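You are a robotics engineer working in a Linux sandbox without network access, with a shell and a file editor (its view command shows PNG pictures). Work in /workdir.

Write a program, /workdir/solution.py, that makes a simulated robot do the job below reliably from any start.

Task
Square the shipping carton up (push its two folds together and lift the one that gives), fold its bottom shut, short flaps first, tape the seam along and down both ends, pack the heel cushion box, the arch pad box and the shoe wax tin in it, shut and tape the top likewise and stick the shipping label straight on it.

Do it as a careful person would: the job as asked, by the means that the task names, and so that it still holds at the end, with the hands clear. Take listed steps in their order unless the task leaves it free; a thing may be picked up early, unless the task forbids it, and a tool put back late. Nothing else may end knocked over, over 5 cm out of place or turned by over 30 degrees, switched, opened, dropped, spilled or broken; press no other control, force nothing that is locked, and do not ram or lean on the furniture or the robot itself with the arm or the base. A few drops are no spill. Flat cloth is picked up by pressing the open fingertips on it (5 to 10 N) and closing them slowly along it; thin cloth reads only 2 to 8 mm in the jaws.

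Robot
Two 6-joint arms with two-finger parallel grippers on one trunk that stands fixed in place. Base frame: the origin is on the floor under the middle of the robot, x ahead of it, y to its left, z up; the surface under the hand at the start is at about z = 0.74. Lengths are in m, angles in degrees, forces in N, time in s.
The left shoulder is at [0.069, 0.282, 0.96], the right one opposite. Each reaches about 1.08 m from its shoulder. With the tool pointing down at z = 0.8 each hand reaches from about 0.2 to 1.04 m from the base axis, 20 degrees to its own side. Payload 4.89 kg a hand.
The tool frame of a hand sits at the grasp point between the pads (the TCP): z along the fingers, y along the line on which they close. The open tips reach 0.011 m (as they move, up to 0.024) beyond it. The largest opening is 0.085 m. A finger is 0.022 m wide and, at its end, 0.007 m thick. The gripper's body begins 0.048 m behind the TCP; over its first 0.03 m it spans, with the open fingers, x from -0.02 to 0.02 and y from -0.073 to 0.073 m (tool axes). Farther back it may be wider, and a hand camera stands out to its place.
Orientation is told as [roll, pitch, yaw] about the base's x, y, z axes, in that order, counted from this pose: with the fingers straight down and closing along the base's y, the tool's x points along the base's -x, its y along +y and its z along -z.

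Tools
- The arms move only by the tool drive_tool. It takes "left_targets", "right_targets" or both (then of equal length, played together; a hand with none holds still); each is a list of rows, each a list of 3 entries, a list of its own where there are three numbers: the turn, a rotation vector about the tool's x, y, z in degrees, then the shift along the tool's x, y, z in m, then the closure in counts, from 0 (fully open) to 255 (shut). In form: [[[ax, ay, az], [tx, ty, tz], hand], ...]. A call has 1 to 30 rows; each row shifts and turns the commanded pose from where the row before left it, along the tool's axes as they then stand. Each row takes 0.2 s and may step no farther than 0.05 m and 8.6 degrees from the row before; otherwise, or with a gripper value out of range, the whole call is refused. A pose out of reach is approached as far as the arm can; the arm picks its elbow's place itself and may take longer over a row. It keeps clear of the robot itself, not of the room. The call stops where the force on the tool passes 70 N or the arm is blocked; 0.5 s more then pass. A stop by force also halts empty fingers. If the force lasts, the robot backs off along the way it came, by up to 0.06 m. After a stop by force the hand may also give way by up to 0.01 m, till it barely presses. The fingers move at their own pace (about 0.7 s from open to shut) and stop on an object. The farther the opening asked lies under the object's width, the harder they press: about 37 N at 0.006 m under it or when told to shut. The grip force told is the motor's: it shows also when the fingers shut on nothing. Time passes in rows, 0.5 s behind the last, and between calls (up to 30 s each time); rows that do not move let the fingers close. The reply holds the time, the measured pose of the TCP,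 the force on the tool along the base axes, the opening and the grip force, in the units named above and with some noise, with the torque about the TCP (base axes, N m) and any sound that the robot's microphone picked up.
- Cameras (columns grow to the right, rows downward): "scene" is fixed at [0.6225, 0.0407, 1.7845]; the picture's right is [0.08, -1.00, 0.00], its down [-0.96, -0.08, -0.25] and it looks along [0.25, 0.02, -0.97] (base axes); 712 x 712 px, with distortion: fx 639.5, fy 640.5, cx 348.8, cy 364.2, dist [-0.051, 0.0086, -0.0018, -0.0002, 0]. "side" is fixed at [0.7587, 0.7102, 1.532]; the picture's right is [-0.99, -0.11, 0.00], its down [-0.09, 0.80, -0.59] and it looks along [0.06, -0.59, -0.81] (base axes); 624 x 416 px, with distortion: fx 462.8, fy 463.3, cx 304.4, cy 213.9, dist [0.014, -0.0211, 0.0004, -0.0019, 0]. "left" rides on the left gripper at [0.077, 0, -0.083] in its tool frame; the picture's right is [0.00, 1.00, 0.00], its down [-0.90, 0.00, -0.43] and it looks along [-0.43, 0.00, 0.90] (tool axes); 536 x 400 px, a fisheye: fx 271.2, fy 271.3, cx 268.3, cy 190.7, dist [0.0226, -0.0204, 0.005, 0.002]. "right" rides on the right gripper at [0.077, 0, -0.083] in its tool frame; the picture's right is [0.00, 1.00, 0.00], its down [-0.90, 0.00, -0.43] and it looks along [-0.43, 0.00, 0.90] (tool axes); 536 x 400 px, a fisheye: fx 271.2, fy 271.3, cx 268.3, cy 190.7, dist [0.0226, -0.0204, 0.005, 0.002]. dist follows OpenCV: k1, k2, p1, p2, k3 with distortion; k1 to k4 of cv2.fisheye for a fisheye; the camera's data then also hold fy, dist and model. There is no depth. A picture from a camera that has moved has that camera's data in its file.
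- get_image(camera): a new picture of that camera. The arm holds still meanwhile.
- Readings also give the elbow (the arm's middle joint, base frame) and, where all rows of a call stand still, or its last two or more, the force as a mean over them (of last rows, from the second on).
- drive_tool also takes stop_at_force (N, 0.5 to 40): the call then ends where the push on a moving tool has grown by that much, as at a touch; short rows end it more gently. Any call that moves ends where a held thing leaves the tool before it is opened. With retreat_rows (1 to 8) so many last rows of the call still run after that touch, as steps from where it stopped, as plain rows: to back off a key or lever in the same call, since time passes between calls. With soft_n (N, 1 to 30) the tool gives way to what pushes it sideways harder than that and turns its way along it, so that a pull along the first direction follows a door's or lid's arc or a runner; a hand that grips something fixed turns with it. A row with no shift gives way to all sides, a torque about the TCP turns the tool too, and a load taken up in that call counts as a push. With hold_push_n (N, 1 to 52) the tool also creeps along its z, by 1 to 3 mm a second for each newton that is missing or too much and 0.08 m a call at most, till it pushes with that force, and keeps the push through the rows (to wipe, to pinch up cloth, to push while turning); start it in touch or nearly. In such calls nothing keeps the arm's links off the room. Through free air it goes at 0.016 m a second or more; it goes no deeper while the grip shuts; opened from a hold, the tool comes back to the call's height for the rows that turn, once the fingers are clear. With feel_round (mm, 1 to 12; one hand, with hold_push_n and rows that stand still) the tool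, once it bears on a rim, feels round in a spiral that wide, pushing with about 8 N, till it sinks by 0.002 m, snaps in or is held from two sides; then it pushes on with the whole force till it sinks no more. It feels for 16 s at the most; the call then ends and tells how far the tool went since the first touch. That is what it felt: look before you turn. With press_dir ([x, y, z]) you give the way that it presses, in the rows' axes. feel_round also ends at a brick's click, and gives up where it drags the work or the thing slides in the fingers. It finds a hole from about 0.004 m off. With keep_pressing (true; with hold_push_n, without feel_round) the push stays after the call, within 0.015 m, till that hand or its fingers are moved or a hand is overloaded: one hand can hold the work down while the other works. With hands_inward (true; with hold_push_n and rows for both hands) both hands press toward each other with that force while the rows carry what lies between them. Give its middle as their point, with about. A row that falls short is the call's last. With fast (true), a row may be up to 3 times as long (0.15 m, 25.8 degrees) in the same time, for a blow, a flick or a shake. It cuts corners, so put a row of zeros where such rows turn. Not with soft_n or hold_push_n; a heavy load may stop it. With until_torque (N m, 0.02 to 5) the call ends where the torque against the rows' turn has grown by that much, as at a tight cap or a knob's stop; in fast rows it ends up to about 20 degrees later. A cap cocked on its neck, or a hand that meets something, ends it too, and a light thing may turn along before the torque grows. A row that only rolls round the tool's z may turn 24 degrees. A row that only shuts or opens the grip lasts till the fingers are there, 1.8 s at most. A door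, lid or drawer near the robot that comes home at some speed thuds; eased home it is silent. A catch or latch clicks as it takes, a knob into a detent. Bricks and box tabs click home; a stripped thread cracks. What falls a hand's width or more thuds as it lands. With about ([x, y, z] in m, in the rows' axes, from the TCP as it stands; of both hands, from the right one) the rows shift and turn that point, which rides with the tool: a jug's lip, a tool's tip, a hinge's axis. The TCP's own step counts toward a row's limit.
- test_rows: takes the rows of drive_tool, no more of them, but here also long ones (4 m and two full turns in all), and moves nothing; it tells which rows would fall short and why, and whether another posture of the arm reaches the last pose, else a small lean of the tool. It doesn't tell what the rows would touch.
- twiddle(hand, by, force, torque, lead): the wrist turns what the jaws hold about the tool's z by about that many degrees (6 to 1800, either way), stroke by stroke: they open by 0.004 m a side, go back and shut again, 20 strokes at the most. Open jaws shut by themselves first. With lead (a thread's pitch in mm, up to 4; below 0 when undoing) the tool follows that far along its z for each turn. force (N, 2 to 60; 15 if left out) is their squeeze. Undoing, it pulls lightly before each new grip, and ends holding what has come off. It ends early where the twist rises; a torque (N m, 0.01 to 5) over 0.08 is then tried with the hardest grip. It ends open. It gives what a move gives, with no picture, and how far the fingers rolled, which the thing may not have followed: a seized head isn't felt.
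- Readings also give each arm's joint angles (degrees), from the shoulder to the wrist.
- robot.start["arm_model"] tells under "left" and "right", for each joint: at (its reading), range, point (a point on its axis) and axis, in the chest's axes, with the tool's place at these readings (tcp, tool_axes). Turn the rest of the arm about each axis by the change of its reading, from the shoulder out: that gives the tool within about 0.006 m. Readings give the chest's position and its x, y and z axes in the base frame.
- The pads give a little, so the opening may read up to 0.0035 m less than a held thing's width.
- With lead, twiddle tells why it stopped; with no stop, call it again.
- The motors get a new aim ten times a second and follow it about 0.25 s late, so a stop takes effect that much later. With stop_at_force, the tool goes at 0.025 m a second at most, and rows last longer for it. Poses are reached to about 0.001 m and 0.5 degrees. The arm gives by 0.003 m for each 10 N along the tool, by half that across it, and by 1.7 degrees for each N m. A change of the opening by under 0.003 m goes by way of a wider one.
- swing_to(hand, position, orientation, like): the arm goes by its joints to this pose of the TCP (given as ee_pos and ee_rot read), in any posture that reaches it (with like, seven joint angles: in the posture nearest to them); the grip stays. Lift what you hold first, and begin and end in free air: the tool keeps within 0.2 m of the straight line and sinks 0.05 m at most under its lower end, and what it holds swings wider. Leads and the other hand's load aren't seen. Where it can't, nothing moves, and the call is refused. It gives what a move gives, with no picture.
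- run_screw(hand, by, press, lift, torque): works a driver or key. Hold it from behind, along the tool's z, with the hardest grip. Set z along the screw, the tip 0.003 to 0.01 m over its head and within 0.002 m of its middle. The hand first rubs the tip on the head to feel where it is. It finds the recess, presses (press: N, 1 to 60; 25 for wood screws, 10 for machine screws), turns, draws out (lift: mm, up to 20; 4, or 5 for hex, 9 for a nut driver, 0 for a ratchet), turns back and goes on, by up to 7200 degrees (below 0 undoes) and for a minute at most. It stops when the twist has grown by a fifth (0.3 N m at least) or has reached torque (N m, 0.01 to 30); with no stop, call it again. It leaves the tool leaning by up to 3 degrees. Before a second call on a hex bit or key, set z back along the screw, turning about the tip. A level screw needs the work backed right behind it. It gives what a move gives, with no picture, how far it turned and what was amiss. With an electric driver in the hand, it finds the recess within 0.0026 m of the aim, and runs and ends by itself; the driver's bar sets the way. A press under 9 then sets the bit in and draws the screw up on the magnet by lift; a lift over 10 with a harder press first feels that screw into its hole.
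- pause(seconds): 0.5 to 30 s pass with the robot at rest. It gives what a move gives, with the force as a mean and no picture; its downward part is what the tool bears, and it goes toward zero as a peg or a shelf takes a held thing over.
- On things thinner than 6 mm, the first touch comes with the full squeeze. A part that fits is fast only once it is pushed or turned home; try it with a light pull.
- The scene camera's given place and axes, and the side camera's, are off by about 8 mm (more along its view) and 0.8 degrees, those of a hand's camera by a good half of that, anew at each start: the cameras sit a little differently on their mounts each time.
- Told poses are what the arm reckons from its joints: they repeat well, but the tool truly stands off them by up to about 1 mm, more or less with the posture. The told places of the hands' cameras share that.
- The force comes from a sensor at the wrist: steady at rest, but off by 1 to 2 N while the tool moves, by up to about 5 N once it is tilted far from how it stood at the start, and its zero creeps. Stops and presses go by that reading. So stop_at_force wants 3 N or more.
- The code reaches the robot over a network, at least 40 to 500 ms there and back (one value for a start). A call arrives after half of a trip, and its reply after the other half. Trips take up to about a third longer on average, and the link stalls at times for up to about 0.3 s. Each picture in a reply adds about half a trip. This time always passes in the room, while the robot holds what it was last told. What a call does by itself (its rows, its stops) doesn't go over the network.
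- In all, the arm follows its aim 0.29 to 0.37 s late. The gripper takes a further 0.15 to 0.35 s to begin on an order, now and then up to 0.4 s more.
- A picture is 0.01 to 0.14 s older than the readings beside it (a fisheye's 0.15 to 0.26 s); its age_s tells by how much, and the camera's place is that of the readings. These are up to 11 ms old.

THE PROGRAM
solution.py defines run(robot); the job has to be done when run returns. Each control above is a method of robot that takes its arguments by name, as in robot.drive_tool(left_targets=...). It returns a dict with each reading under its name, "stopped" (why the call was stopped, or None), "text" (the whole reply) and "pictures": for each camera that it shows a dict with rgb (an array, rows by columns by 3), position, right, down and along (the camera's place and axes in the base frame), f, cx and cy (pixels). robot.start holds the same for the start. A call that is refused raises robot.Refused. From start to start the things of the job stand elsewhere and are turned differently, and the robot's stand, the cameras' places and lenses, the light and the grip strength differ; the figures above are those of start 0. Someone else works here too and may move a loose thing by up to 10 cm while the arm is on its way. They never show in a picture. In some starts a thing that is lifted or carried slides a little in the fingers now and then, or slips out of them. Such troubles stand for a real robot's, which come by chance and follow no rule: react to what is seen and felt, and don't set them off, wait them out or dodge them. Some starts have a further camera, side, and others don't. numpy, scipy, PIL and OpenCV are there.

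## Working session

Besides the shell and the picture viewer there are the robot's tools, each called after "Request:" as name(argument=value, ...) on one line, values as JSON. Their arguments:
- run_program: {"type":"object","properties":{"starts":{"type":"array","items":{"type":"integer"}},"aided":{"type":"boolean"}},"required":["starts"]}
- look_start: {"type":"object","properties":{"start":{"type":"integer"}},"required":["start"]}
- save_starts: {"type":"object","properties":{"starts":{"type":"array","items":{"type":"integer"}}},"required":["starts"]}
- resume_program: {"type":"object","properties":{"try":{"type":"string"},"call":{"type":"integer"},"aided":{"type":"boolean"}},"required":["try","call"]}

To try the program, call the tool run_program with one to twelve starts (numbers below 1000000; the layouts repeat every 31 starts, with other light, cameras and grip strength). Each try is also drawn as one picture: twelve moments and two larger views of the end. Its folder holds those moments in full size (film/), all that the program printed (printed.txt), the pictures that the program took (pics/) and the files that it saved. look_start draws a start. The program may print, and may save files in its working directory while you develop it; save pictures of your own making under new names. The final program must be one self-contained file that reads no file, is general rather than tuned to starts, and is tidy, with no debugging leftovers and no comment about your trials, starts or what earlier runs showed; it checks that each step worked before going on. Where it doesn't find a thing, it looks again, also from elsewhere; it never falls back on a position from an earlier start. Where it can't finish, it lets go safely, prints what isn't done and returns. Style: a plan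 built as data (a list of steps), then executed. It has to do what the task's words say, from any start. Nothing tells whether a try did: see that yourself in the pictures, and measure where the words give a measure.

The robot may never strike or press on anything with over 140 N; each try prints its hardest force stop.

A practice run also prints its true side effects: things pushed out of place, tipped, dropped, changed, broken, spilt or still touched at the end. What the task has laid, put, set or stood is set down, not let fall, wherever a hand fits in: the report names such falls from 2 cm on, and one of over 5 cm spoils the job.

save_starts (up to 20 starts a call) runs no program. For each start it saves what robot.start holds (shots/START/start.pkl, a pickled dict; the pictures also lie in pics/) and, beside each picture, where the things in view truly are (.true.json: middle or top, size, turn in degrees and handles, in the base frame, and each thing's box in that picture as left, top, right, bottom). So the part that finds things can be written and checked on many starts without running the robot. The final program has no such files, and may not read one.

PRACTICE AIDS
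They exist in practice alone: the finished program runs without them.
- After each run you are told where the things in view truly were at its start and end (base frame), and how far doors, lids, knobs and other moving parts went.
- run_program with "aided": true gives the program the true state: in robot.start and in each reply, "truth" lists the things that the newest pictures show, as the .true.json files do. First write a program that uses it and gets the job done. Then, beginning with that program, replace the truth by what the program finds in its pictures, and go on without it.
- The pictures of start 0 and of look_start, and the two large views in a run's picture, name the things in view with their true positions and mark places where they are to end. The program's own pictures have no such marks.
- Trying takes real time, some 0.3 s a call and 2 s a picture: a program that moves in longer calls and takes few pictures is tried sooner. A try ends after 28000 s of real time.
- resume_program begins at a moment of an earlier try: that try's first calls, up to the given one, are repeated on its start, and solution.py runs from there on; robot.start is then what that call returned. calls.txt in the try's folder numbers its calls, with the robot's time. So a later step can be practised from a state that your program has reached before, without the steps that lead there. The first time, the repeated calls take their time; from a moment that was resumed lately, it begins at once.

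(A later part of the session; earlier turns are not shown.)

```bash
cd /workdir && ls dev tools runs | head -100 && wc -l dev/core.py dev/sight.py dev/scene.py dev/job.py dev/dbg.py && cat dev/core.py
```

```text
dev:
core.py
dbg.py
dbg_old.py
e1.py
e10.py
e11.py
e12.py
e13.py
e2.py
e3.py
e4.py
e5.py
e6.py
e7.py
e8.py
e9.py
job.py
kin.py
lib0.py
ops.py
s1.py
scene.py
sight.py
tp.py

runs:
003_start2
004_start2
005_start2
006_start2
007_start2
008_start2
009_start2
010_start2
011_start2
012_start2
013_start2
014_start2
015_start2
016_start2
017_start2
018_start2
019_start2
020_start2
021_start2
022_start2
023_start2
024_start2
025_start2
026_start2
027_start0
027_start13
027_start16
027_start17
027_start22
027_start23
027_start26
027_start28
027_start29
027_start3
027_start8
027_start9
028_start0
028_start2
028_start22
028_start8
029_start0
029_start2
029_start22
029_start3
030_start0
030_start2
030_start22
030_start3
031_start0
031_start2
031_start22
031_start3
032_start22
032_start33
032_start34
032_start35
032_start36
032_start37
032_start38
032_start39

tools:
b.sh
cam.py
dd.py
dry.py
dry2.py
dryall.sh
env.py
grid.py
last.sh
lay.py
mk.sh
  437 dev/core.py
  499 dev/sight.py
  178 dev/scene.py
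  689 dev/job.py
  156 dev/dbg.py
 1959 total
import re
from collections import Counter, defaultdict, namedtuple
from contextlib import suppress
from copy import copy
from itertools import product

import cv2
import numpy as np
from scipy.optimize import least_squares
from scipy.spatial.transform import Rotation

X, Y, Z = np.eye(3)
EYE = np.eye(3)
HANDS = ('left', 'right')
SIDE, OTHER = {'left': 1, 'right': -1}, {'left': 'right', 'right': 'left'}
TABLE = 0.74
OPEN = 0.085


class Failure(Exception):
    """A step did not work."""


def require(condition, complaint):
    if not condition:
        raise Failure(complaint)


# ---------------------------------------------------------------- geometry

def vec(*a):
    return np.array(a, float)


def unit(v):
    return np.asarray(v, float) / np.linalg.norm(v)


def cosd(a):
    return np.cos(np.radians(a))


def sind(a):
    return np.sin(np.radians(a))


def wrap(a, period=360):
    return (a + period / 2) % period - period / 2


def rot(axis, deg):
    return Rotation.from_rotvec(unit(axis) * np.radians(deg)).as_matrix()


def turn_between(a, b):
    """Rotation vector (degrees, in a's axes) that takes a to b."""
    return np.degrees(Rotation.from_matrix(a.T @ b).as_rotvec())


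def yawed(deg):
    c, s = cosd(deg), sind(deg)
    return np.array([[c, -s, 0], [s, c, 0], [0, 0, 1]])


def frame(z, x):
    z = unit(z)
    x = unit(x - z * (x @ z))
    return np.column_stack([x, np.cross(z, x), z])


DOWN = np.diag([-1., 1., -1.])


def tip_length(opening):
    """How far the fingertips reach beyond the grasp point."""
    return 0.024 - 0.057 * (1 - np.sqrt(1 - ((opening / 2 - 0.005) / 0.057) ** 2))


class Pose:
    """Place, axes and finger opening of a hand."""

    def __init__(self, p, R, o):
        self.p, self.R, self.o = np.asarray(p, float), R, o

    @staticmethod
    def tip(point, R, o=0.0):
        return Pose(point - R[:, 2] * tip_length(o), R, o)

    def __add__(self, shift):
        return Pose(self.p + shift, self.R, self.o)

    def __sub__(self, shift):
        return self + -shift

    def opened(self, o):
        return Pose(self.p, self.R, o)

    def back(self, distance):
        return self - distance * self.R[:, 2]

    def placed(self, origin, Q):
        return Pose(origin + Q @ self.p, Q @ self.R, self.o)

    def inverse(self):
        """Origin and axes of the outer frame as seen from the hand."""
        return -self.p @ self.R, self.R.T


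# -------------------------------------------------------------- kinematics

SHOULDER = vec(0.06, -0.42, 0.96)
UPPER, FORE, OFFSET, WRIST, TOOL = 0.425, 0.392, 0.134, 0.1, 0.242
LOW = vec(-100, -80, 13, -50, 14, -171)
HIGH = vec(100, 105, 155, 268, 166, 171)


def mirror(hand):
    return vec(1, -SIDE[hand] * 1., 1)


def joints(hand, pose):
    """Joint angles for a pose; out of reach, they leave their working range."""
    m = mirror(hand)
    x, z = pose.R[:, 0] * m, pose.R[:, 2] * m
    d = pose.p * m - TOOL * z - SHOULDER
    q1 = np.arctan2(d[1], d[0]) - np.arcsin(min(1, OFFSET / np.hypot(d[0], d[1])))
    a, n = vec(np.cos(q1), np.sin(q1), 0), vec(-np.sin(q1), np.cos(q1), 0)
    q5 = np.arccos(np.clip(z @ n, -1, 1))
    e = np.cross(z, n) / (np.sin(q5) + 1e-9)
    u, v = (d - WRIST * e) @ a, d[2] - WRIST * e[2]
    q3 = np.arccos(np.clip((u * u + v * v - UPPER ** 2 - FORE ** 2) / (2 * UPPER * FORE), -1, 1))
    q2 = np.arctan2(u, v) - np.arctan2(FORE * np.sin(q3), UPPER + FORE * np.cos(q3))
    q4 = (np.degrees(q2 + q3 - np.arctan2(e @ a, e[2])) + 166) % 360 - 76
    q6 = np.arctan2(np.cross(x, e) @ z, -e @ x)
    return np.degrees([q1, q2, q3, np.radians(q4), q5, q6])


def slack(q):
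    """Degrees by which the joints stay inside their working range."""
    return min((q - LOW).min(), (HIGH - q).min())


def chain(hand, q):
    """Tool place, tool axes and the arm's links (ends and radius) at these joint angles."""
    q1, q2, q3, q4, q5, q6 = np.radians(q)
    a, n = vec(np.cos(q1), np.sin(q1), 0), vec(-np.sin(q1), np.cos(q1), 0)
    elbow = SHOULDER + UPPER * (np.sin(q2) * a + np.cos(q2) * Z)
    w1 = elbow + FORE * (np.sin(q2 + q3) * a + np.cos(q2 + q3) * Z)
    phi = q2 + q3 - q4 + np.pi / 2
    e, f = np.sin(phi) * a + np.cos(phi) * Z, np.cos(phi) * a - np.sin(phi) * Z
    w = w1 + OFFSET * n + WRIST * e
    z = np.cos(q5) * n + np.sin(q5) * f
    x = -e * np.cos(q6) + (np.cos(q5) * f - np.sin(q5) * n) * -np.sin(q6)
    m = mirror(hand)
    ends = np.array([(SHOULDER + 0.138 * n, elbow + 0.138 * n), (elbow + 0.138 * n, elbow - 0.02 * n),
                     (elbow + 0.007 * n, w1 + 0.007 * n), (w1 - 0.02 * n, w1 + OFFSET * n),
                     (w1 + OFFSET * n - 0.02 * e, w), (w - 0.02 * z, w + 0.11 * z)]) * m
    x, z = x * m, z * m
    return w * m + TOOL * z, np.column_stack([x, np.cross(z, x), z]), ends


LINK_BALLS = [(i, t, r) for i, (count, r) in enumerate(
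    ((9, .06), (4, .06), (11, .046), (5, .046), (4, .044), (5, .042))) for t in np.linspace(0, 1, count)]
LINK_INDEX, LINK_SHARE, LINK_RADIUS = (np.array(c) for c in zip(*LINK_BALLS))


def balls_along(a, b, r, spacing=1.0):
    a, b = np.array(a, float), np.array(b, float)
    count = int(np.linalg.norm(b - a) / max(r * spacing, 0.008)) + 2
    return np.c_[np.linspace(a, b, count), np.full(count, r)]


def hand_balls(o, known={}):
    """The gripper and its camera as balls (x, y, z, radius) in the tool frame."""
    o = round(o, 3)
    if o not in known:
        t, k = tip_length(o), o / OPEN
        parts = [((0, 0, -0.14), (0, 0, -0.105), 0.0385), ((0, -0.02, -0.082), (0, 0.02, -0.082), 0.02),
                 ((0.084, 0, -0.098), (0.084, 0, -0.098), 0.024), ((0.03, 0, -0.125), (0.08, 0, -0.115), 0.012)]
        for s in (-1, 1):
            for x in (-0.007, 0.007):
                knee = (x, s * (o / 2 + 0.0257), t - 0.051)
                parts += [((x, s * (o / 2 + 0.0035), t - 0.004), (x, s * (o / 2 + 0.0035), t - 0.036), 0.004),
                          ((x, s * (o / 2 + 0.007), t - 0.035), knee, 0.006),
                          (knee, (x, s * (0.0552 + 0.007 * k), -0.0635 - 0.024 * k ** 1.5), 0.007),
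                          ((2 * x, s * (o / 2 + 0.0077), t - 0.0445), (2 * x, s * 0.0132, -0.0775), 0.006)]
        known[o] = np.vstack([balls_along(*part, spacing=1.5) for part in parts])
    return known[o]


def moved_balls(balls, origin, R):
    return np.c_[origin + balls[:, :3] @ R.T, balls[:, 3]]


def arm_balls(hand, q, o, load=None):
    p, R, ends = chain(hand, q)
    links = ends[LINK_INDEX, 0] + (ends[LINK_INDEX, 1] - ends[LINK_INDEX, 0]) * LINK_SHARE[:, None]
    tool = hand_balls(o) if load is None else np.vstack([hand_balls(o), load])
    return np.vstack([np.c_[links, LINK_RADIUS], moved_balls(tool, p, R)])


def ball_gap(a, b):
    square = (a[:, :3] ** 2).sum(1)[:, None] + (b[:, :3] ** 2).sum(1) - 2 * a[:, :3] @ b[:, :3].T
    return (np.sqrt(np.maximum(square, 0)) - a[:, 3:] - b[:, 3]).min()


class Blocks:
    """The boxes that enclose some prisms, each given by the corners of its floor and its lid."""

    def __init__(self, prisms):
        self.R = np.array([frame(high[0] - low[0], low[1] - low[0]) for low, high in prisms])
        local = [corners.reshape(-1, 3) @ R for corners, R in zip(prisms, self.R)]
        low, high = np.array([p.min(0) for p in local]), np.array([p.max(0) for p in local])
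        self.middle, self.half = (low + high)[:, None] / 2, (high - low)[:, None] / 2

    def gap(self, balls):
        d = np.abs(balls[:, :3] @ self.R - self.middle) - self.half
        return (np.sqrt((np.maximum(d, 0) ** 2).sum(2)) + np.minimum(d.max(2), 0) - balls[:, 3]).min()


# ------------------------------------------------------------------ motion

ROW_SHIFT, ROW_TURN, MAX_ROWS = 0.048, 8.4, 30
AXIAL_GIVE, SIDE_GIVE = 0.00035, 0.00044
JOINT_WEIGHT = vec(1.6, 1.6, 1.2, 1, 1, 0.8)


def line(a, b, step=ROW_SHIFT, turn=ROW_TURN, count=None):
    """Poses from a (left out) to b."""
    spin = turn_between(a.R, b.R)
    count = count or row_count(a, b, step, turn)
    return [Pose(a.p + (b.p - a.p) * f, a.R @ Rotation.from_rotvec(np.radians(spin * f)).as_matrix(), b.o)
            for f in np.arange(1, count + 1) / count]


def row_count(a, b, step=ROW_SHIFT, turn=ROW_TURN):
    need = max(np.linalg.norm(b.p - a.p) / step, np.linalg.norm(turn_between(a.R, b.R)) / turn)
    return max(1, int(np.ceil(need - 1e-6)))


class Rig:
    """The two arms, with a model of what stands around them."""

    def __init__(self, robot):
        self.robot = robot
        self.reading = robot.start
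        self.room = {}
        self.load = dict.fromkeys(HANDS)
        self.aim = {h: self.measured(h) for h in HANDS}
        self.random = np.random.default_rng(1)

    def measured(self, hand):
        angles = Rotation.from_euler('xyz', self.reading[hand + '_ee_rot'], degrees=True)
        return Pose(self.reading[hand + '_ee_pos'], angles.as_matrix() @ DOWN, self.opening(hand))

    def opening(self, hand):
        return float(np.clip(self.reading[hand + '_opening'], 0, OPEN))

    def force(self, hand):
        return np.array(self.reading[hand + '_contact_force'])

    def torque(self, hand):
        return np.array(self.reading[hand + '_ft_torque'])

    def heard(self, sound):
        return re.search(r'heard:.*\b%s\b' % sound, self.reading['text']) is not None

    def pause(self, seconds=0.5):
        self.reading = self.robot.pause(seconds=seconds)

    def play(self, tracks, may_stop=False, **options):
        """Drives the hands through their rows of poses; tells whether they got through unstopped."""
        length, first = max(len(t) for t in tracks.values()), 0
        while first < length:
            targets, meant, last = {}, dict(self.aim), min(first + MAX_ROWS, length)
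            for hand, track in tracks.items():
                rows, at = [], self.aim[hand]
                for i in range(first, last):
                    to = track[min(i, len(track) - 1)]
                    rows.append([turn_between(at.R, to.R).round(4).tolist(), (at.R.T @ (to.p - at.p)).round(6).tolist(),
                                 int(np.clip(round(255 * (1 - to.o / OPEN)), 0, 255))])
                    at = to
                targets[hand + '_targets'], meant[hand] = rows, at
            self.reading = self.robot.drive_tool(**targets, **options)
            self.aim.update(meant)
            stopped, short = self.reading['stopped'], 'out of reach' in self.reading['text']
            for hand in HANDS:
                if stopped or hand + ' hand out of reach' in self.reading['text']:
                    self.aim[hand] = self.measured(hand).opened(self.aim[hand].o)
            require(not short, 'a hand fell short of its aim')
            if stopped:
                row = re.search(r'row (\d+) \((left|right) hand\): the held thing left', stopped)
                if row and self.load[row[2]] is None:
                    first = min(first + int(row[1]), length - 1)
                    rest = [{h: tracks[h][min(i, len(tracks[h]) - 1)] if h in tracks else meant[h] for h in HANDS}
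                            for i in range(first, length)]
                    return self.move(*rest, may_stop=may_stop, **options)
                require(may_stop or 'stop_at_force' in options, 'a move was ' + stopped.split(';')[0])
                return False
            first = last
        return True

    def move(self, *stations, step=ROW_SHIFT, turn=ROW_TURN, dwell=0, **options):
        """Straight moves through stations, each a dict of hand: pose."""
        hands = [h for h in HANDS if any(h in s for s in stations)]
        tracks = {h: [self.aim[h]] for h in hands}
        for station in stations:
            pairs = {h: (tracks[h][-1], station.get(h, tracks[h][-1])) for h in hands}
            count = max(row_count(a, b, step, turn) for a, b in pairs.values())
            for h, (a, b) in pairs.items():
                tracks[h] += line(a, b, count=count)
        return self.play({h: t[1:] + t[-1:] * dwell for h, t in tracks.items()}, **options)

    def grip(self, **openings):
        return self.move({h: self.aim[h].opened(o) for h, o in openings.items()}, may_stop=True)

    def bear_down(self, hand, force, idle):
        """Adjusts a hand that presses downward until it does so with about this force."""
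        for _ in range(3):
            missing = force - (self.force(hand) - idle)[2]
            if abs(missing) > 3:
                self.move({hand: self.aim[hand] - Z * np.clip(missing * AXIAL_GIVE, -0.004, 0.004)}, dwell=2)

    def body(self, hand, pose=None):
        pose = pose or self.aim[hand]
        return arm_balls(hand, joints(hand, pose), pose.o, self.load[hand])

    def room_gap(self, balls, ignore=()):
        return min(blocks.gap(balls) for name, blocks in self.room.items() if name not in ignore)

    def leeway(self, stations, ignore=(), floor=-1.0):
        """The least gap at these stations; a degree that a joint has to spare counts as 2 mm."""
        least = 1.0
        for station in stations:
            for hand, pose in station.items():
                least = min(least, slack(joints(hand, pose)) * 0.002)
            if least > floor:
                bodies = [self.body(hand, pose) for hand, pose in station.items()]
                least = min(least, self.room_gap(np.vstack(bodies), ignore), ball_gap(*bodies) if len(bodies) > 1 else 1)
            if least <= floor:
                break
        return least

    def choose(self, options, stations, ignore=(), enough=0.02):
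        """The first option whose stations leave enough leeway, else the one that leaves most."""
        best, most = None, -1.0
        for option in options:
            leeway = self.leeway(stations(option), ignore, most)
            if leeway > most:
                best, most = option, leeway
            if most >= enough:
                break
        require(most > -0.002, 'there is no room for the arms')
        return best

    def travel(self, goals, margin=0.025):
        """Brings hands to their goal poses on ways that keep clear of the room and of each other."""
        for hand, goal in goals.items():
            require(slack(joints(hand, goal)) > -6, 'a pose is out of reach for the %s hand' % hand)
        for order in (list(goals), list(goals)[::-1]):
            where, tracks = dict(self.aim), {}
            for hand in order:
                other = OTHER[hand]
                way = self.find_way(hand, where[hand], goals[hand], self.body(other, where[other]), margin)
                if way is None:
                    break
                tracks[hand], where[hand] = way, goals[hand]
            else:
                return self.play(self.interleave(tracks, margin))
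        raise Failure('no clear way for the arms')

    def interleave(self, tracks, margin):
        """Lets the second hand start as early as it can without meeting the first."""
        if len(tracks) < 2:
            return tracks
        (a, first), (b, second) = tracks.items()
        balls_a, balls_b = [self.body(a, p) for p in first], [self.body(b, p) for p in second]
        least = min(margin, ball_gap(balls_a[-1], balls_b[-1]), ball_gap(self.body(a), self.body(b))) - 0.003
        for wait in range(0, len(first), 3):
            if all(ball_gap(balls_a[min(i + wait, len(first) - 1)], balls_b[min(i, len(second) - 1)]) > least
                   for i in range(max(len(second), len(first) - wait))):
                break
        else:
            wait = len(first)
        return {a: first, b: [self.aim[b]] * wait + second}

    def find_way(self, hand, start, goal, other, margin):
        """Rows of poses from start to goal, found in joint space; None if there is no way."""
        def gaps(q, o):
            balls = arm_balls(hand, q, o, self.load[hand])
            return np.array([ball_gap(balls, other)] + [blocks.gap(balls) for blocks in self.room.values()])

        def clear(q):
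            ease = min(np.abs(q - q0).max(), np.abs(q - q1).max()) * 0.002
            return all((gaps(q, o) >= np.minimum(margin, least + ease)).all() for o in openings)

        def free(a, b):
            count = int(np.abs((b - a) * JOINT_WEIGHT).max() / 2.5) + 2
            shares = np.linspace(0, 1, count)[1:]
            return all(clear(a + (b - a) * f) for f in np.r_[shares[2::4], np.delete(shares, np.s_[2::4])])

        def length(path):
            return sum(np.linalg.norm((b - a) * JOINT_WEIGHT) for a, b in zip(path, path[1:]))

        def escapes(pose):
            shifts = [Z * 0.04, Z * 0.1, Z * 0.2, Z * 0.3, -0.07 * pose.R[:, 2], -0.14 * pose.R[:, 2] + 0.05 * Z,
                      vec(-0.1, 0, 0.12), vec(-0.15, 0.1 * SIDE[hand], 0.22), vec(0, 0.1 * SIDE[hand], 0.1)]
            found = [joints(hand, pose + s) for s in shifts]
            return [joints(hand, pose)] + [q for q in found if slack(q) > 0]

        q0, q1 = joints(hand, start), joints(hand, goal)
        openings = {start.o, goal.o} if self.load[hand] is None else {self.opening(hand)}
        least = np.min([gaps(q, o) for q in (q0, q1) for o in openings], axis=0) - 0.003
        if least[0] < -0.003:
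            return None
        outs = [q for q in escapes(start) if free(q0, q)]
        ins = [q for q in escapes(goal) if free(q, q1)]
        paths = sorted(([q0, a, b, q1] for a in outs for b in ins), key=length)
        path = next((p for p in paths if free(p[1], p[2])), None)
        for _ in range(400 if path is None and outs and ins else 0):
            a, b = outs[self.random.integers(len(outs))], ins[self.random.integers(len(ins))]
            middle = (a + b) / 2 + self.random.normal(0, 1, 6) * vec(15, 15, 18, 25, 25, 30)
            if slack(middle) > 0 and clear(middle) and free(a, middle) and free(middle, b):
                path = [q0, a, middle, b, q1]
                break
        if path is None:
            return None
        rows, last = [], start
        fine = [a + (b - a) * f for a, b in zip(path, path[1:])
                for f in np.linspace(0, 1, int(np.abs((b - a) * JOINT_WEIGHT).max() / 0.7) + 2)[1:]]
        poses = [Pose(*chain(hand, q)[:2], goal.o) for q in fine[:-1]] + [goal]
        corners = [np.abs(q[None] - np.array(path[1:-1])).max(1).min() < 1e-9 for q in fine]
        for pose, following, corner in zip(poses, poses[1:], corners):
            if row_count(last, following) > 1 or (corner and row_count(last, pose, 0.01, 2) > 1):
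                rows.append(pose)
                last = pose
        return rows + line(last, goal)
```

```bash
cd /workdir && sed -n 1,420p dev/job.py
```

```text
# -------------------------------------------------------------- hand poses

WORK_X, WORK_YAW = 0.735, 50
ACROSS = yawed(-90) @ DOWN
PARKED = {hand: Pose(vec(0.62, 0.42 * SIDE[hand], 1.08), DOWN, OPEN) for hand in HANDS}
GUN_GRASP = Pose(vec(-0.185, 0.035, 0), frame(vec(sind(10), 0, -cosd(10)), X), 0.0)
GUN_BALLS = np.vstack([balls_along((0, 0, -0.016), (0, 0, 0.016), 0.011),
                       balls_along((-0.16, 0.035, 0), (-0.28, 0.035, 0), 0.016),
                       *(balls_along((-0.025, 0.02, k), (-0.06, 0.04, k), 0.016) for k in (-0.012, 0.012)),
                       np.c_[block(ROLL, (0.08, 0.08, 0.034), form=ROUND)[:, ::2].reshape(-1, 3), np.full(30, 0.014)]])

# The right wall's angle as the carton opens, the right hand's lean and the push of both hands in N.
OPENING_ARC = ((10, 4, 32), (18, 2, 25), (25, 0, 20), (35, -5, 16), (50, -10, 11), (65, -15, 7))
BESIDE_FOLDS, LEAST_OPENING = (0, 4, -7), 11

# The roller's way: along the seam and over the top face in mm, and the gun's steepness.
TAPE_UP = ((-117, -31, 100), (-117, -5, 100), (-124, 2, 99), (-124, 9, 97), (-117, 14, 93), (-107, 15, 88), (-105, 7, 85),
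           (-80, 6, 83))
TAPE_FIRST_HALF = ((-50, 6, 80), (-20, 6, 75))
TAPE_SECOND_HALF = ((30, 5, 55), (80, 4.5, 34), (95, 5, 8), (110, 4.5, 2))
TAPE_ROUND_EDGE = ((117, 11, 0), (127, 7, 0), (130, -2, 0), (122, -7, 0), (122, -14, 0))
TAPE_START, TAPE_END, TAPE_BASE = (-122, -44, 100), (122, -42, 0), 0.0012

# The label's pinched end as it is laid: angle and distance from its far edge, and the hand's pitch.
LABEL_ARC = ((55, 0.135, 30), (51, 0.12, 30), (45, 0.119, 28), (32, 0.12, 28), (20, 0.121, 28), (12, 0.121, 28),
             (7, 0.119, 28))
LABEL_PINCH, LABEL_EDGE = 0.016, vec(-LABEL_LENGTH / 2, 0.038, TAPE_BASE)
LABEL_PEEL = (0, 0.01), (0.001, 0.02), (0.005, 0.04), (0.012, 0.06), (0.02, 0.09), (0.02, 0.13)


def touch_pose(point, normal, R, o=0.0):
    """The fingertips just touch the plane through a point, from the side that its normal faces."""
    return Pose.tip(point + normal * (0.011 * abs(R[:, 0] @ normal) + (0.007 + o / 2) * abs(R[:, 1] @ normal)), R, o)


def leaning(lean, camera):
    """Axes of a hand that points down, its wrist leaning toward a level vector by its length in degrees."""
    angle = np.linalg.norm(lean)
    return frame(-Z * cosd(angle) - lean * (sind(angle) / max(angle, 1e-9)), camera)


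def flap_pose(hinge, out, angle, radius, R, o=0.0, away=0.0):
    """The fingertips on the outside of a flap that is folded inward by an angle."""
    along, normal = Z * cosd(angle) - out * sind(angle), out * cosd(angle) + Z * sind(angle)
    return touch_pose(hinge + along * radius + normal * (BOARD + away), normal, R, o)


def wall_pose(hand, splay, pitch, flip, raised, away):
    """Both fingertips against an end wall, as seen from the middle of the carton."""
    out = Y * SIDE[hand]
    R = frame(vec(cosd(pitch), 0, -sind(pitch)) * cosd(splay) - out * sind(splay), out * flip)
    return Pose.tip(out * (HALF_LENGTH + away) + R[:, 0] * flip * 0.011 + raised, R, 0.05)


def fold_poses(angle, lean, push, pitch=0):
    """The hands at the two folds of the lying carton, as seen from the middle of its lowest wall."""
    R = rot(X, lean) @ rot(Y, -pitch) @ ACROSS
    fold = vec(0, -LENGTH / 2 - WIDTH * cosd(angle), BOARD + WIDTH * sind(angle))
    overlap = 0.006 * (angle > 0) + 0.026 * sind(pitch)
    return {'left': Pose.tip(vec(0, LENGTH / 2 + 0.013 - push * SIDE_GIVE, 0.0015), ACROSS, 0.052),
            'right': Pose.tip(fold - R[:, 0] * (0.013 - push * SIDE_GIVE) + R[:, 2] * overlap, R, 0.052)}


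def bending_pose(angle, pitch, away=0.0):
    """The right fingertips against the right wall of the lying carton."""
    along, out = vec(0, -cosd(angle), sind(angle)), vec(0, -sind(angle), -cosd(angle))
    tip = along * WIDTH - Y * 0.014 - Z * 0.02 if angle < 90 else along * 0.16 + out * 0.003 - Y * 0.011
    return Pose.tip(vec(0, -LENGTH / 2 - away, 0.003) + tip, rot(Y, -pitch) @ ACROSS)


def roller_pose(along, up, steepness):
    """The hand that holds the gun's roller at a place given in mm, as seen from the middle of the seam."""
    nose = -vec(cosd(steepness), 0, sind(steepness))
    return GUN_GRASP.placed(vec(along / 1000, 0, up / 1000 + TAPE_BASE), np.column_stack([nose, np.cross(Y, nose), Y]))


def pinch_pose(point, ahead, pitch, o=0.0):
    """One finger under a sheet and one over it."""
    return Pose.tip(point, frame(ahead * cosd(pitch) - Z * sind(pitch), np.cross(ahead, Z))).opened(o)


def laying_pose(angle, distance, pitch):
    """The hand that lays the label, as seen from the middle of the seam."""
    return pinch_pose(LABEL_EDGE + vec(cosd(angle), 0, sind(angle)) * distance, -X, pitch)


def at(origin, Q, station):
    return {hand: pose.placed(origin, Q) for hand, pose in station.items()}


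# --------------------------------------------------------------------- job

class Job:
    """The steps of the job. Each one looks, acts, and checks what it did."""

    def __init__(self, robot):
        self.rig = Rig(robot)
        self.bench = Bench(self.rig)
        self.carton = self.bench.carton
        self.held = dict.fromkeys(HANDS)
        self.homes = {}

    def survey(self):
        self.bench.survey()

    def room_at(self, balls, place):
        moved = moved_balls(balls, vec(place[0], place[1], TABLE), yawed(place[2]))
        return self.rig.room_gap(moved, ('bench', 'carton'))

    # ---- squaring up

    def sliding_way(self):
        """Places through which the flat carton slides to where the hands have room at its folds; none if they have."""
        start = self.carton.place[:3]
        corners = block(Z * 0.004, (2 * (LONG_HINGE + FLAP), LENGTH + WIDTH + BOARD, 0))[0]
        rim = np.vstack([balls_along(a, b, 0.002) for a, b in zip(corners, np.roll(corners, 1, 0))])
        hands = np.vstack([moved_balls(hand_balls(pose.o), pose.p + Y * WIDTH / 2, pose.R)
                           for pose in fold_poses(*BESIDE_FOLDS).values()])
        needed = np.vstack([rim, hands[hands[:, 2] < 0.12]])
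        if 0.735 < start[0] < 0.81 and abs(start[2]) < 10 and self.room_at(needed, start) > 0.008:
            return []

        def merit(place):
            return (min(self.room_at(needed, place), 0.018) - 0.05 * abs(place[0] - 0.75) - 0.0002 * abs(place[2])
                    - 0.02 * abs(place[1] - 0.04))

        goal = vec(*max(product(np.arange(0.75, 0.812, 0.015), start[1] + np.arange(-0.1, 0.1, 0.004), (-7, 0, 7)), key=merit))
        nudges = np.array(list(product((0, -0.004, 0.004, -0.008, 0.008), (0, -0.004, 0.004, -0.008, 0.008), [0])))
        way = [start]
        for left in range(max(4, int(abs(goal[2] - start[2]) / 3)) + 2, 1, -1):
            ahead = way[-1] + (goal - way[-1]) / left
            way.append(ahead + max(nudges, key=lambda n: min(self.room_at(rim, ahead + n), 0.008) - 0.1 * np.abs(n).sum()))
        return way[1:] + [goal]

    def make_room(self):
        """Slides the flat carton, under the fingertips, to where both folds can be reached."""
        rig, carton, way = self.rig, self.carton, self.sliding_way()

        def press(place, height, spots):
            return at(vec(place[0], place[1], TABLE + height), yawed(place[2]),
                      {h: Pose.tip(vec(-spots[1], spots[0] * SIDE[h], 0), ACROSS, 0.052) for h in HANDS})

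        if not way or carton.shear > LEAST_OPENING:
            return
        spots = rig.choose([(0.15, 0), (0.15, 0.05), (0.15, 0.09), (0.12, 0.09), (0.1, 0.1)],
                           lambda spots: [press(place, 0.1, spots) for place in (carton.place, way[-1])])
        self.bench.approach(carton, press(carton.place, 0.1, spots))
        way = self.sliding_way() or way[-1:]
        rig.move(press(carton.place, 0.025, spots))
        rig.move(*(press(place, 0.004, spots) for place in (carton.place, carton.place, *way)), step=0.01, turn=3)
        rig.move(press(way[-1], 0.02, spots), press(way[-1], 0.1, spots))
        carton.place[:3] = way[-1]
        self.bench.find(carton)
        require(not self.sliding_way() or carton.is_near(way[-1], 0.008, 3), 'the carton did not slide along')

    def open_up(self):
        """Pushes the two folds together and lifts the one that gives."""
        rig, carton = self.rig, self.carton

        def folds(angle, lean, push, pitch=0, shift=0.0, up=0.0):
            return at(carton.front() + carton.axes() @ vec(0, -shift, up), carton.axes(), fold_poses(angle, lean, push, pitch))

        def arc(pitch, shift):
            return [folds(*way, pitch * ramp(way[0], 18, 50), shift * ramp(way[0], 25, 50)) for way in OPENING_ARC]

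        if carton.shear > LEAST_OPENING:
            return
        self.bench.approach(carton, folds(*BESIDE_FOLDS, up=0.11))
        pitch, shift = rig.choose(product((0, 10, 20, 30), (0, 0.025)), lambda option: arc(*option)[3:], ['carton', 'bench'], 0.01)
        rig.move(folds(*BESIDE_FOLDS, up=0.02))
        lifted = folds(0, 4, 10)
        lifted['right'] += carton.axes() @ vec(0, 0.001, 0.03)
        carton.opened = True
        rig.move(folds(*BESIDE_FOLDS), folds(0, 4, 9), lifted, step=0.007)
        rig.move(arc(pitch, shift)[0], step=0.003, dwell=2)
        rig.move(*arc(pitch, shift)[1:], step=0.012)
        rig.pause(3)
        rig.move(folds(50, -10, 0, pitch, shift), folds(35, -5, -5, pitch, shift), folds(22, 0, -8, pitch, shift, 0.03), step=0.02)
        carton.place[:2] -= shift * carton.axes()[:2, 1]
        carton.place = carton.sheared(17)
        self.bench.find(carton)
        require(carton.shear > LEAST_OPENING, 'the carton did not open')

    def set_square(self):
        """Holds the carton by a flap and bends its walls past square, so that they spring back to it."""
        rig, carton = self.rig, self.carton
        R = rot(Y, -55) @ DOWN

        def pin(back, up):
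            return at(carton.front(), carton.axes(), {'left': touch_pose(vec(-0.105 - back, -0.015, BOARD + up), Z, R)})

        def bend(angle, pitch, away=0.0, up=0.0):
            return at(carton.front() + Z * up, carton.axes(), {'right': bending_pose(angle, pitch, away)})

        start = carton.shear
        pitch = rig.choose((15, 25, 35), lambda pitch: [{**pin(0, 0.02), **bend(a, pitch)} for a in (60, 90, 131)], ['carton'])
        self.bench.approach(carton, {**pin(0.08, 0.04), **bend(start, pitch, 0.008, 0.07)}, margin=0.02)
        rig.move({**pin(0.035, 0.012), **bend(start, pitch, 0.008, 0.03)}, {**pin(0, 0.008), **bend(start, pitch, 0.005)},
                 step=0.03)
        rig.move(pin(0, -0.0045), step=0.005, dwell=1)
        rig.move(*(bend(angle, pitch) for angle in np.linspace(start, 131, 10)), step=0.035)
        rig.pause(8)
        rig.move(*(bend(angle, pitch) for angle in (120, 105, 90, 75)), bend(65, pitch, 0.02), step=0.035)
        rig.move({**pin(0, 0.012), **bend(65, pitch, 0.03, 0.03)}, pin(0.08, 0.04))
        carton.place = carton.sheared(80)
        self.bench.find(carton)
        require(carton.shear > 72, 'the carton does not stay square')

    # ---- turning the carton

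    def work_place(self):
        """The place on the bench with the most room round the standing carton."""
        probe = np.array([[0, 0, 0.04, 0], [0.05, 0, 0.04, 0]])
        y = max(np.arange(-0.08, 0.16, 0.005),
                key=lambda y: min(self.room_at(probe, (WORK_X, y, 0)), 0.225) - 0.1 * abs(y - 0.04))
        return vec(WORK_X, y)

    def carry(self, tipped, yaw):
        """Takes the carton between both hands and sets it down at the work place, tipped and turned."""
        rig, carton = self.rig, self.carton
        tip, goal = tipped - carton.tipped, np.r_[self.work_place(), yaw]

        def way():
            corners = all_corners(carton.shape(90, *carton.place[4:])) - Z * carton.height(90, carton.tipped)
            frames = []
            for share, lift in [(0, 0)] + [(f, 0.014) for f in np.linspace(0, 1, 13)] + [(1, -0.0015)]:
                x, y, turn = carton.place[:3] + (goal - carton.place[:3]) * share
                Q = yawed(turn) @ rot(Y, tip * share)
                frames.append((vec(x, y, TABLE + lift - (corners @ Q[2]).min()), Q))
            return frames

        def hold(frame, away, grips):
            return at(*frame, {h: wall_pose(h, *grip, away) for h, grip in grips.items()})

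        def stations(grips):
            return [hold(frames[0], 0.03, grips), hold(frames[-1], 0.025, grips)] + [hold(f, 0, grips) for f in frames[::2]]

        if not tip and carton.is_near(goal, 0.035, 9):
            return
        frames, grips, raised = way(), {}, rot(Y, -tip) @ Z * 0.012 * (tipped == TOP_UP)
        options = list(product((45, 35, 55, 28, 65), (45, 55, 35, 65, 25) if tip else (60, 75, 45, 90), (1, -1), [raised]))
        for hand in HANDS:
            grips[hand] = rig.choose(options, lambda grip: stations({**grips, hand: grip}), ['carton'])
        self.bench.approach(carton, hold(frames[0], 0.03, grips))
        frames = way()
        rig.move(hold(frames[0], -0.005, grips), step=0.01, dwell=1)
        carton.elsewhere = [carton.place]
        carton.place = np.r_[goal, carton.shear if carton.bottom_shut else 90, FLAPS_OPEN if tip else carton.flaps, tipped]
        rig.move(*(hold(frame, -0.005, grips) for frame in frames[1:-1]), dwell=1)
        rig.move(hold(frames[-1], -0.005, grips), hold(frames[-1], 0.025, grips), step=0.007)
        views = self.bench.find(carton)
        require(carton.tipped == tipped and carton.is_near(goal, 0.035, 9), 'the carton did not go along')
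        if tipped == BOTTOM_UP and carton.flaps.max() < 20:
            self.bench.calibrate(views)

    def keep_in_place(self):
        """Brings the carton back if it has left the work place."""
        self.carry(self.carton.tipped, WORK_YAW)

    # ---- flaps

    def fold_short_flaps(self, angle):
        """Bends both short flaps past flat, so that they stay down."""
        rig, carton = self.rig, self.carton

        def flap(hand, pitch, angle, away=0.0):
            origin, Q = carton.top()
            out = Q[:, 0] * SIDE[hand]
            return flap_pose(origin + out * LENGTH / 2 + Z * (SHORT_HINGE - HALF_HEIGHT), out, angle, 0.06,
                             rot(Y, -pitch) @ leaning(out * 15, out), away=away)

        def flaps(angle, away=0.0):
            return {hand: flap(hand, pitch, angle, away) for hand, pitch in pitches.items()}

        self.keep_in_place()
        pitches = {h: rig.choose((15, 22, 30), lambda pitch: [{h: flap(h, pitch, a, 0.025)} for a in (0, 40, 80)], ['carton'])
                   for h in HANDS}
        self.bench.approach(carton, flaps(0, 0.025))
        rig.move(flaps(0), *(flaps(a) for a in np.linspace(15, 95, 7)))
        rig.move(flaps((95 + angle) / 2), flaps(angle), stop_at_force=15)
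        rig.pause(4)
        rig.move(*(flaps(a) for a in np.linspace(100, 40, 5)), flaps(30, 0.03))
        carton.flaps[:] = SHORT_FOLDED
        self.bench.find(carton)
        require(carton.flaps[0] > 45, 'the short flaps do not stay down')

    def fold_long_flaps(self):
        """Holds the short flaps down and folds the long ones over them."""
        rig, carton = self.rig, self.carton

        def press(height):
            R = leaning(Y * (1 + 12 * ramp(height, 0.03, 0.11)), -Y)
            return {'left': touch_pose(vec(0, -0.04 + 0.02 * ramp(height, 0.03, 0.11), height), Z, R, OPEN).placed(*carton.top())}

        def flap(hand, angle, away=0.0, lean=None):
            out, radius = -Y * SIDE[hand], {'left': 0.08, 'right': 0.084}[hand]
            R = leaning(leans[hand] if lean is None else lean, out)
            pose = flap_pose(out * WIDTH / 2 - Z * 0.001, out, angle, radius - (radius - 0.055) * angle / 90, R, 0.05, away)
            return {hand: pose.placed(*carton.top())}

        if carton.flaps[1] > 35:
            return
        self.keep_in_place()
        leans = {'right': Y * 22, 'left': rig.choose([vec(along, -15, 0) for along in (0, 10, 20, 30)],
                                                     lambda lean: [flap('left', a, 0.02, lean) for a in (0, 45, 90)], ['carton'])}
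        self.bench.approach(carton, {**press(0.11), **flap('right', 0, 0.025)})
        rig.move(press(0.03), press(-0.028), step=0.025, dwell=1)
        rig.move(*(flap('right', a) for a in (0, 8, 16, 25, 35, 45, 60, 75, 90)), flap('right', 90, -0.004))
        rig.move(press(0.125))
        rig.travel(flap('left', 0, 0.02))
        rig.move(*(flap('left', a) for a in np.linspace(0, 92, 9)))
        rig.pause(4)
        rig.move(*({**flap('left', a, away), **flap('right', a, away)} for a, away in ((70, 0), (50, 0), (35, 0.03))))
        carton.flaps[:] = LONG_FOLDED
        self.bench.find(carton)
        require(carton.flaps[1] > 35, 'the long flaps do not stay down')

    # ---- taking and setting down

    def take(self, hand, thing, grasps, width, balls):
        """Picks a thing up by one of its grasps; where reach is short, the hand leans and the thing tilts into it."""
        rig, bench, opening = self.rig, self.bench, max(width + 0.02, min(width + 0.033, 0.07))

        def reach(grasp, roll):
            pose = grasp.placed(thing.foot(), thing.axes())
            return Pose(pose.p, pose.R @ rot(X, roll), opening)

        roll, grasp = rig.choose(product((0, -5, 5, -10, 10), grasps),
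                                 lambda option: [{hand: reach(*option[::-1]).back(d)} for d in (0, 0.08)],
                                 [thing.name, 'order board', 'bench'], 0.006)
        bench.approach(thing, {hand: reach(grasp, roll).back(0.08)})
        pose = reach(grasp, roll)
        rig.move({hand: pose.back(0.04)}, step=0.02)
        if rig.move({hand: pose}, stop_at_force=15):
            rig.grip(**{hand: 0.0})
        if abs(rig.opening(hand) - width) > 0.007:
            rig.grip(**{hand: opening})
            bench.missing.append(thing)
            raise Failure('the %s is not in the fingers' % thing.name)
        self.held[hand] = Held(thing, grasp, balls)
        self.homes.setdefault(thing, (pose, thing.place))
        rig.load[hand] = self.held[hand].load()
        bench.things.remove(thing)
        bench.map_room()
        rig.move({hand: rig.aim[hand] + Z * 0.015}, {hand: rig.aim[hand] + vec(-0.01, 0, 0.07)}, step=0.025)
        self.check_hold(hand)

    def is_holding(self, hand):
        return self.rig.opening(hand) > 0.006

    def see_hold(self, hand):
        """Sees how the thing sits in the hand."""
        held, views = self.held[hand], self.bench.shoot(hand)
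        require(self.is_holding(hand), 'the %s has slipped out of the fingers' % held.name)
        held.pose = self.rig.measured(hand)
        fit = refine(held, held.place, views)
        if fit.share < 0.7:
            fit = best_fit(fit, [refine(held, place, views) for place in held.other_shapes()], 0.1)
        if fit.share > 0.5:
            held.place = fit.place
        self.rig.load[hand] = held.load()

    def check_hold(self, hand):
        self.see_hold(hand)
        held = self.held[hand]
        require(np.abs(held.place[:3]).max() < 0.013 and abs(held.place[3]) < held.thing.most_turn,
                'the %s has slid in the fingers' % held.name)

    def set_down(self, hand, pose):
        """Lowers the held thing from over its place until it stands, and opens the fingers as the pose says."""
        rig, held = self.rig, self.held[hand]
        shut = held.carrying(pose).opened(0.0)
        for force in (3.5, 6):
            touched = not rig.move({hand: shut - Z * 0.012}, step=0.004, stop_at_force=force)
            require(self.is_holding(hand), 'the %s has slipped out of the fingers' % held.name)
            require(touched, 'the %s finds nothing to stand on' % held.name)
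            if rig.aim[hand].p[2] < shut.p[2] + 0.005:
                break
        self.held[hand] = rig.load[hand] = None
        del self.homes[held.thing]
        rig.grip(**{hand: pose.o})

    def put_back(self, hand):
        """Sets the held thing down where it was first taken from."""
        rig, held = self.rig, self.held[hand]
        pose, place = self.homes[held.thing]
        rig.travel({OTHER[hand]: PARKED[OTHER[hand]], hand: held.carrying(pose.opened(0.0) + vec(-0.01, 0, 0.11))})
        self.see_hold(hand)
        rig.move(*({hand: held.carrying(pose.opened(0.0) + Z * up)} for up in (0.1, 0.02)), step=0.025)
        self.set_down(hand, pose)
        held.thing.place = place
        self.bench.things.append(held.thing)
        self.bench.map_room()
        rig.move({hand: rig.aim[hand].back(0.08)})

    # ---- taping

    def take_gun(self):
        self.take('right', self.bench.gun, [GUN_GRASP + Z * GUN_HEIGHT], 0.022, GUN_BALLS + (0, 0, GUN_HEIGHT, 0))

    def return_gun(self):
        if self.bench.gun in self.homes:
            if not self.held['right']:
                self.take_gun()
            self.put_back('right')

    def tape(self):
        """Holds the long flaps shut and runs a strip up one end, along the seam and down the other end."""
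        rig, carton, offset = self.rig, self.carton, np.zeros(3)

        def hold(height, o):
            return {'left': touch_pose(vec(0.06, 0, height), Z, leaning(X * 20, X), o).placed(*carton.top())}

        def steady(height, along, lean):
            return {'left': touch_pose(vec(along, -0.07, height), Z, leaning(-Y * lean, -Y)).placed(origin, Q)}

        def roller(way_point):
            return {'right': self.held['right'].carrying(roller_pose(*(way_point + offset)).placed(origin, Q))}
```

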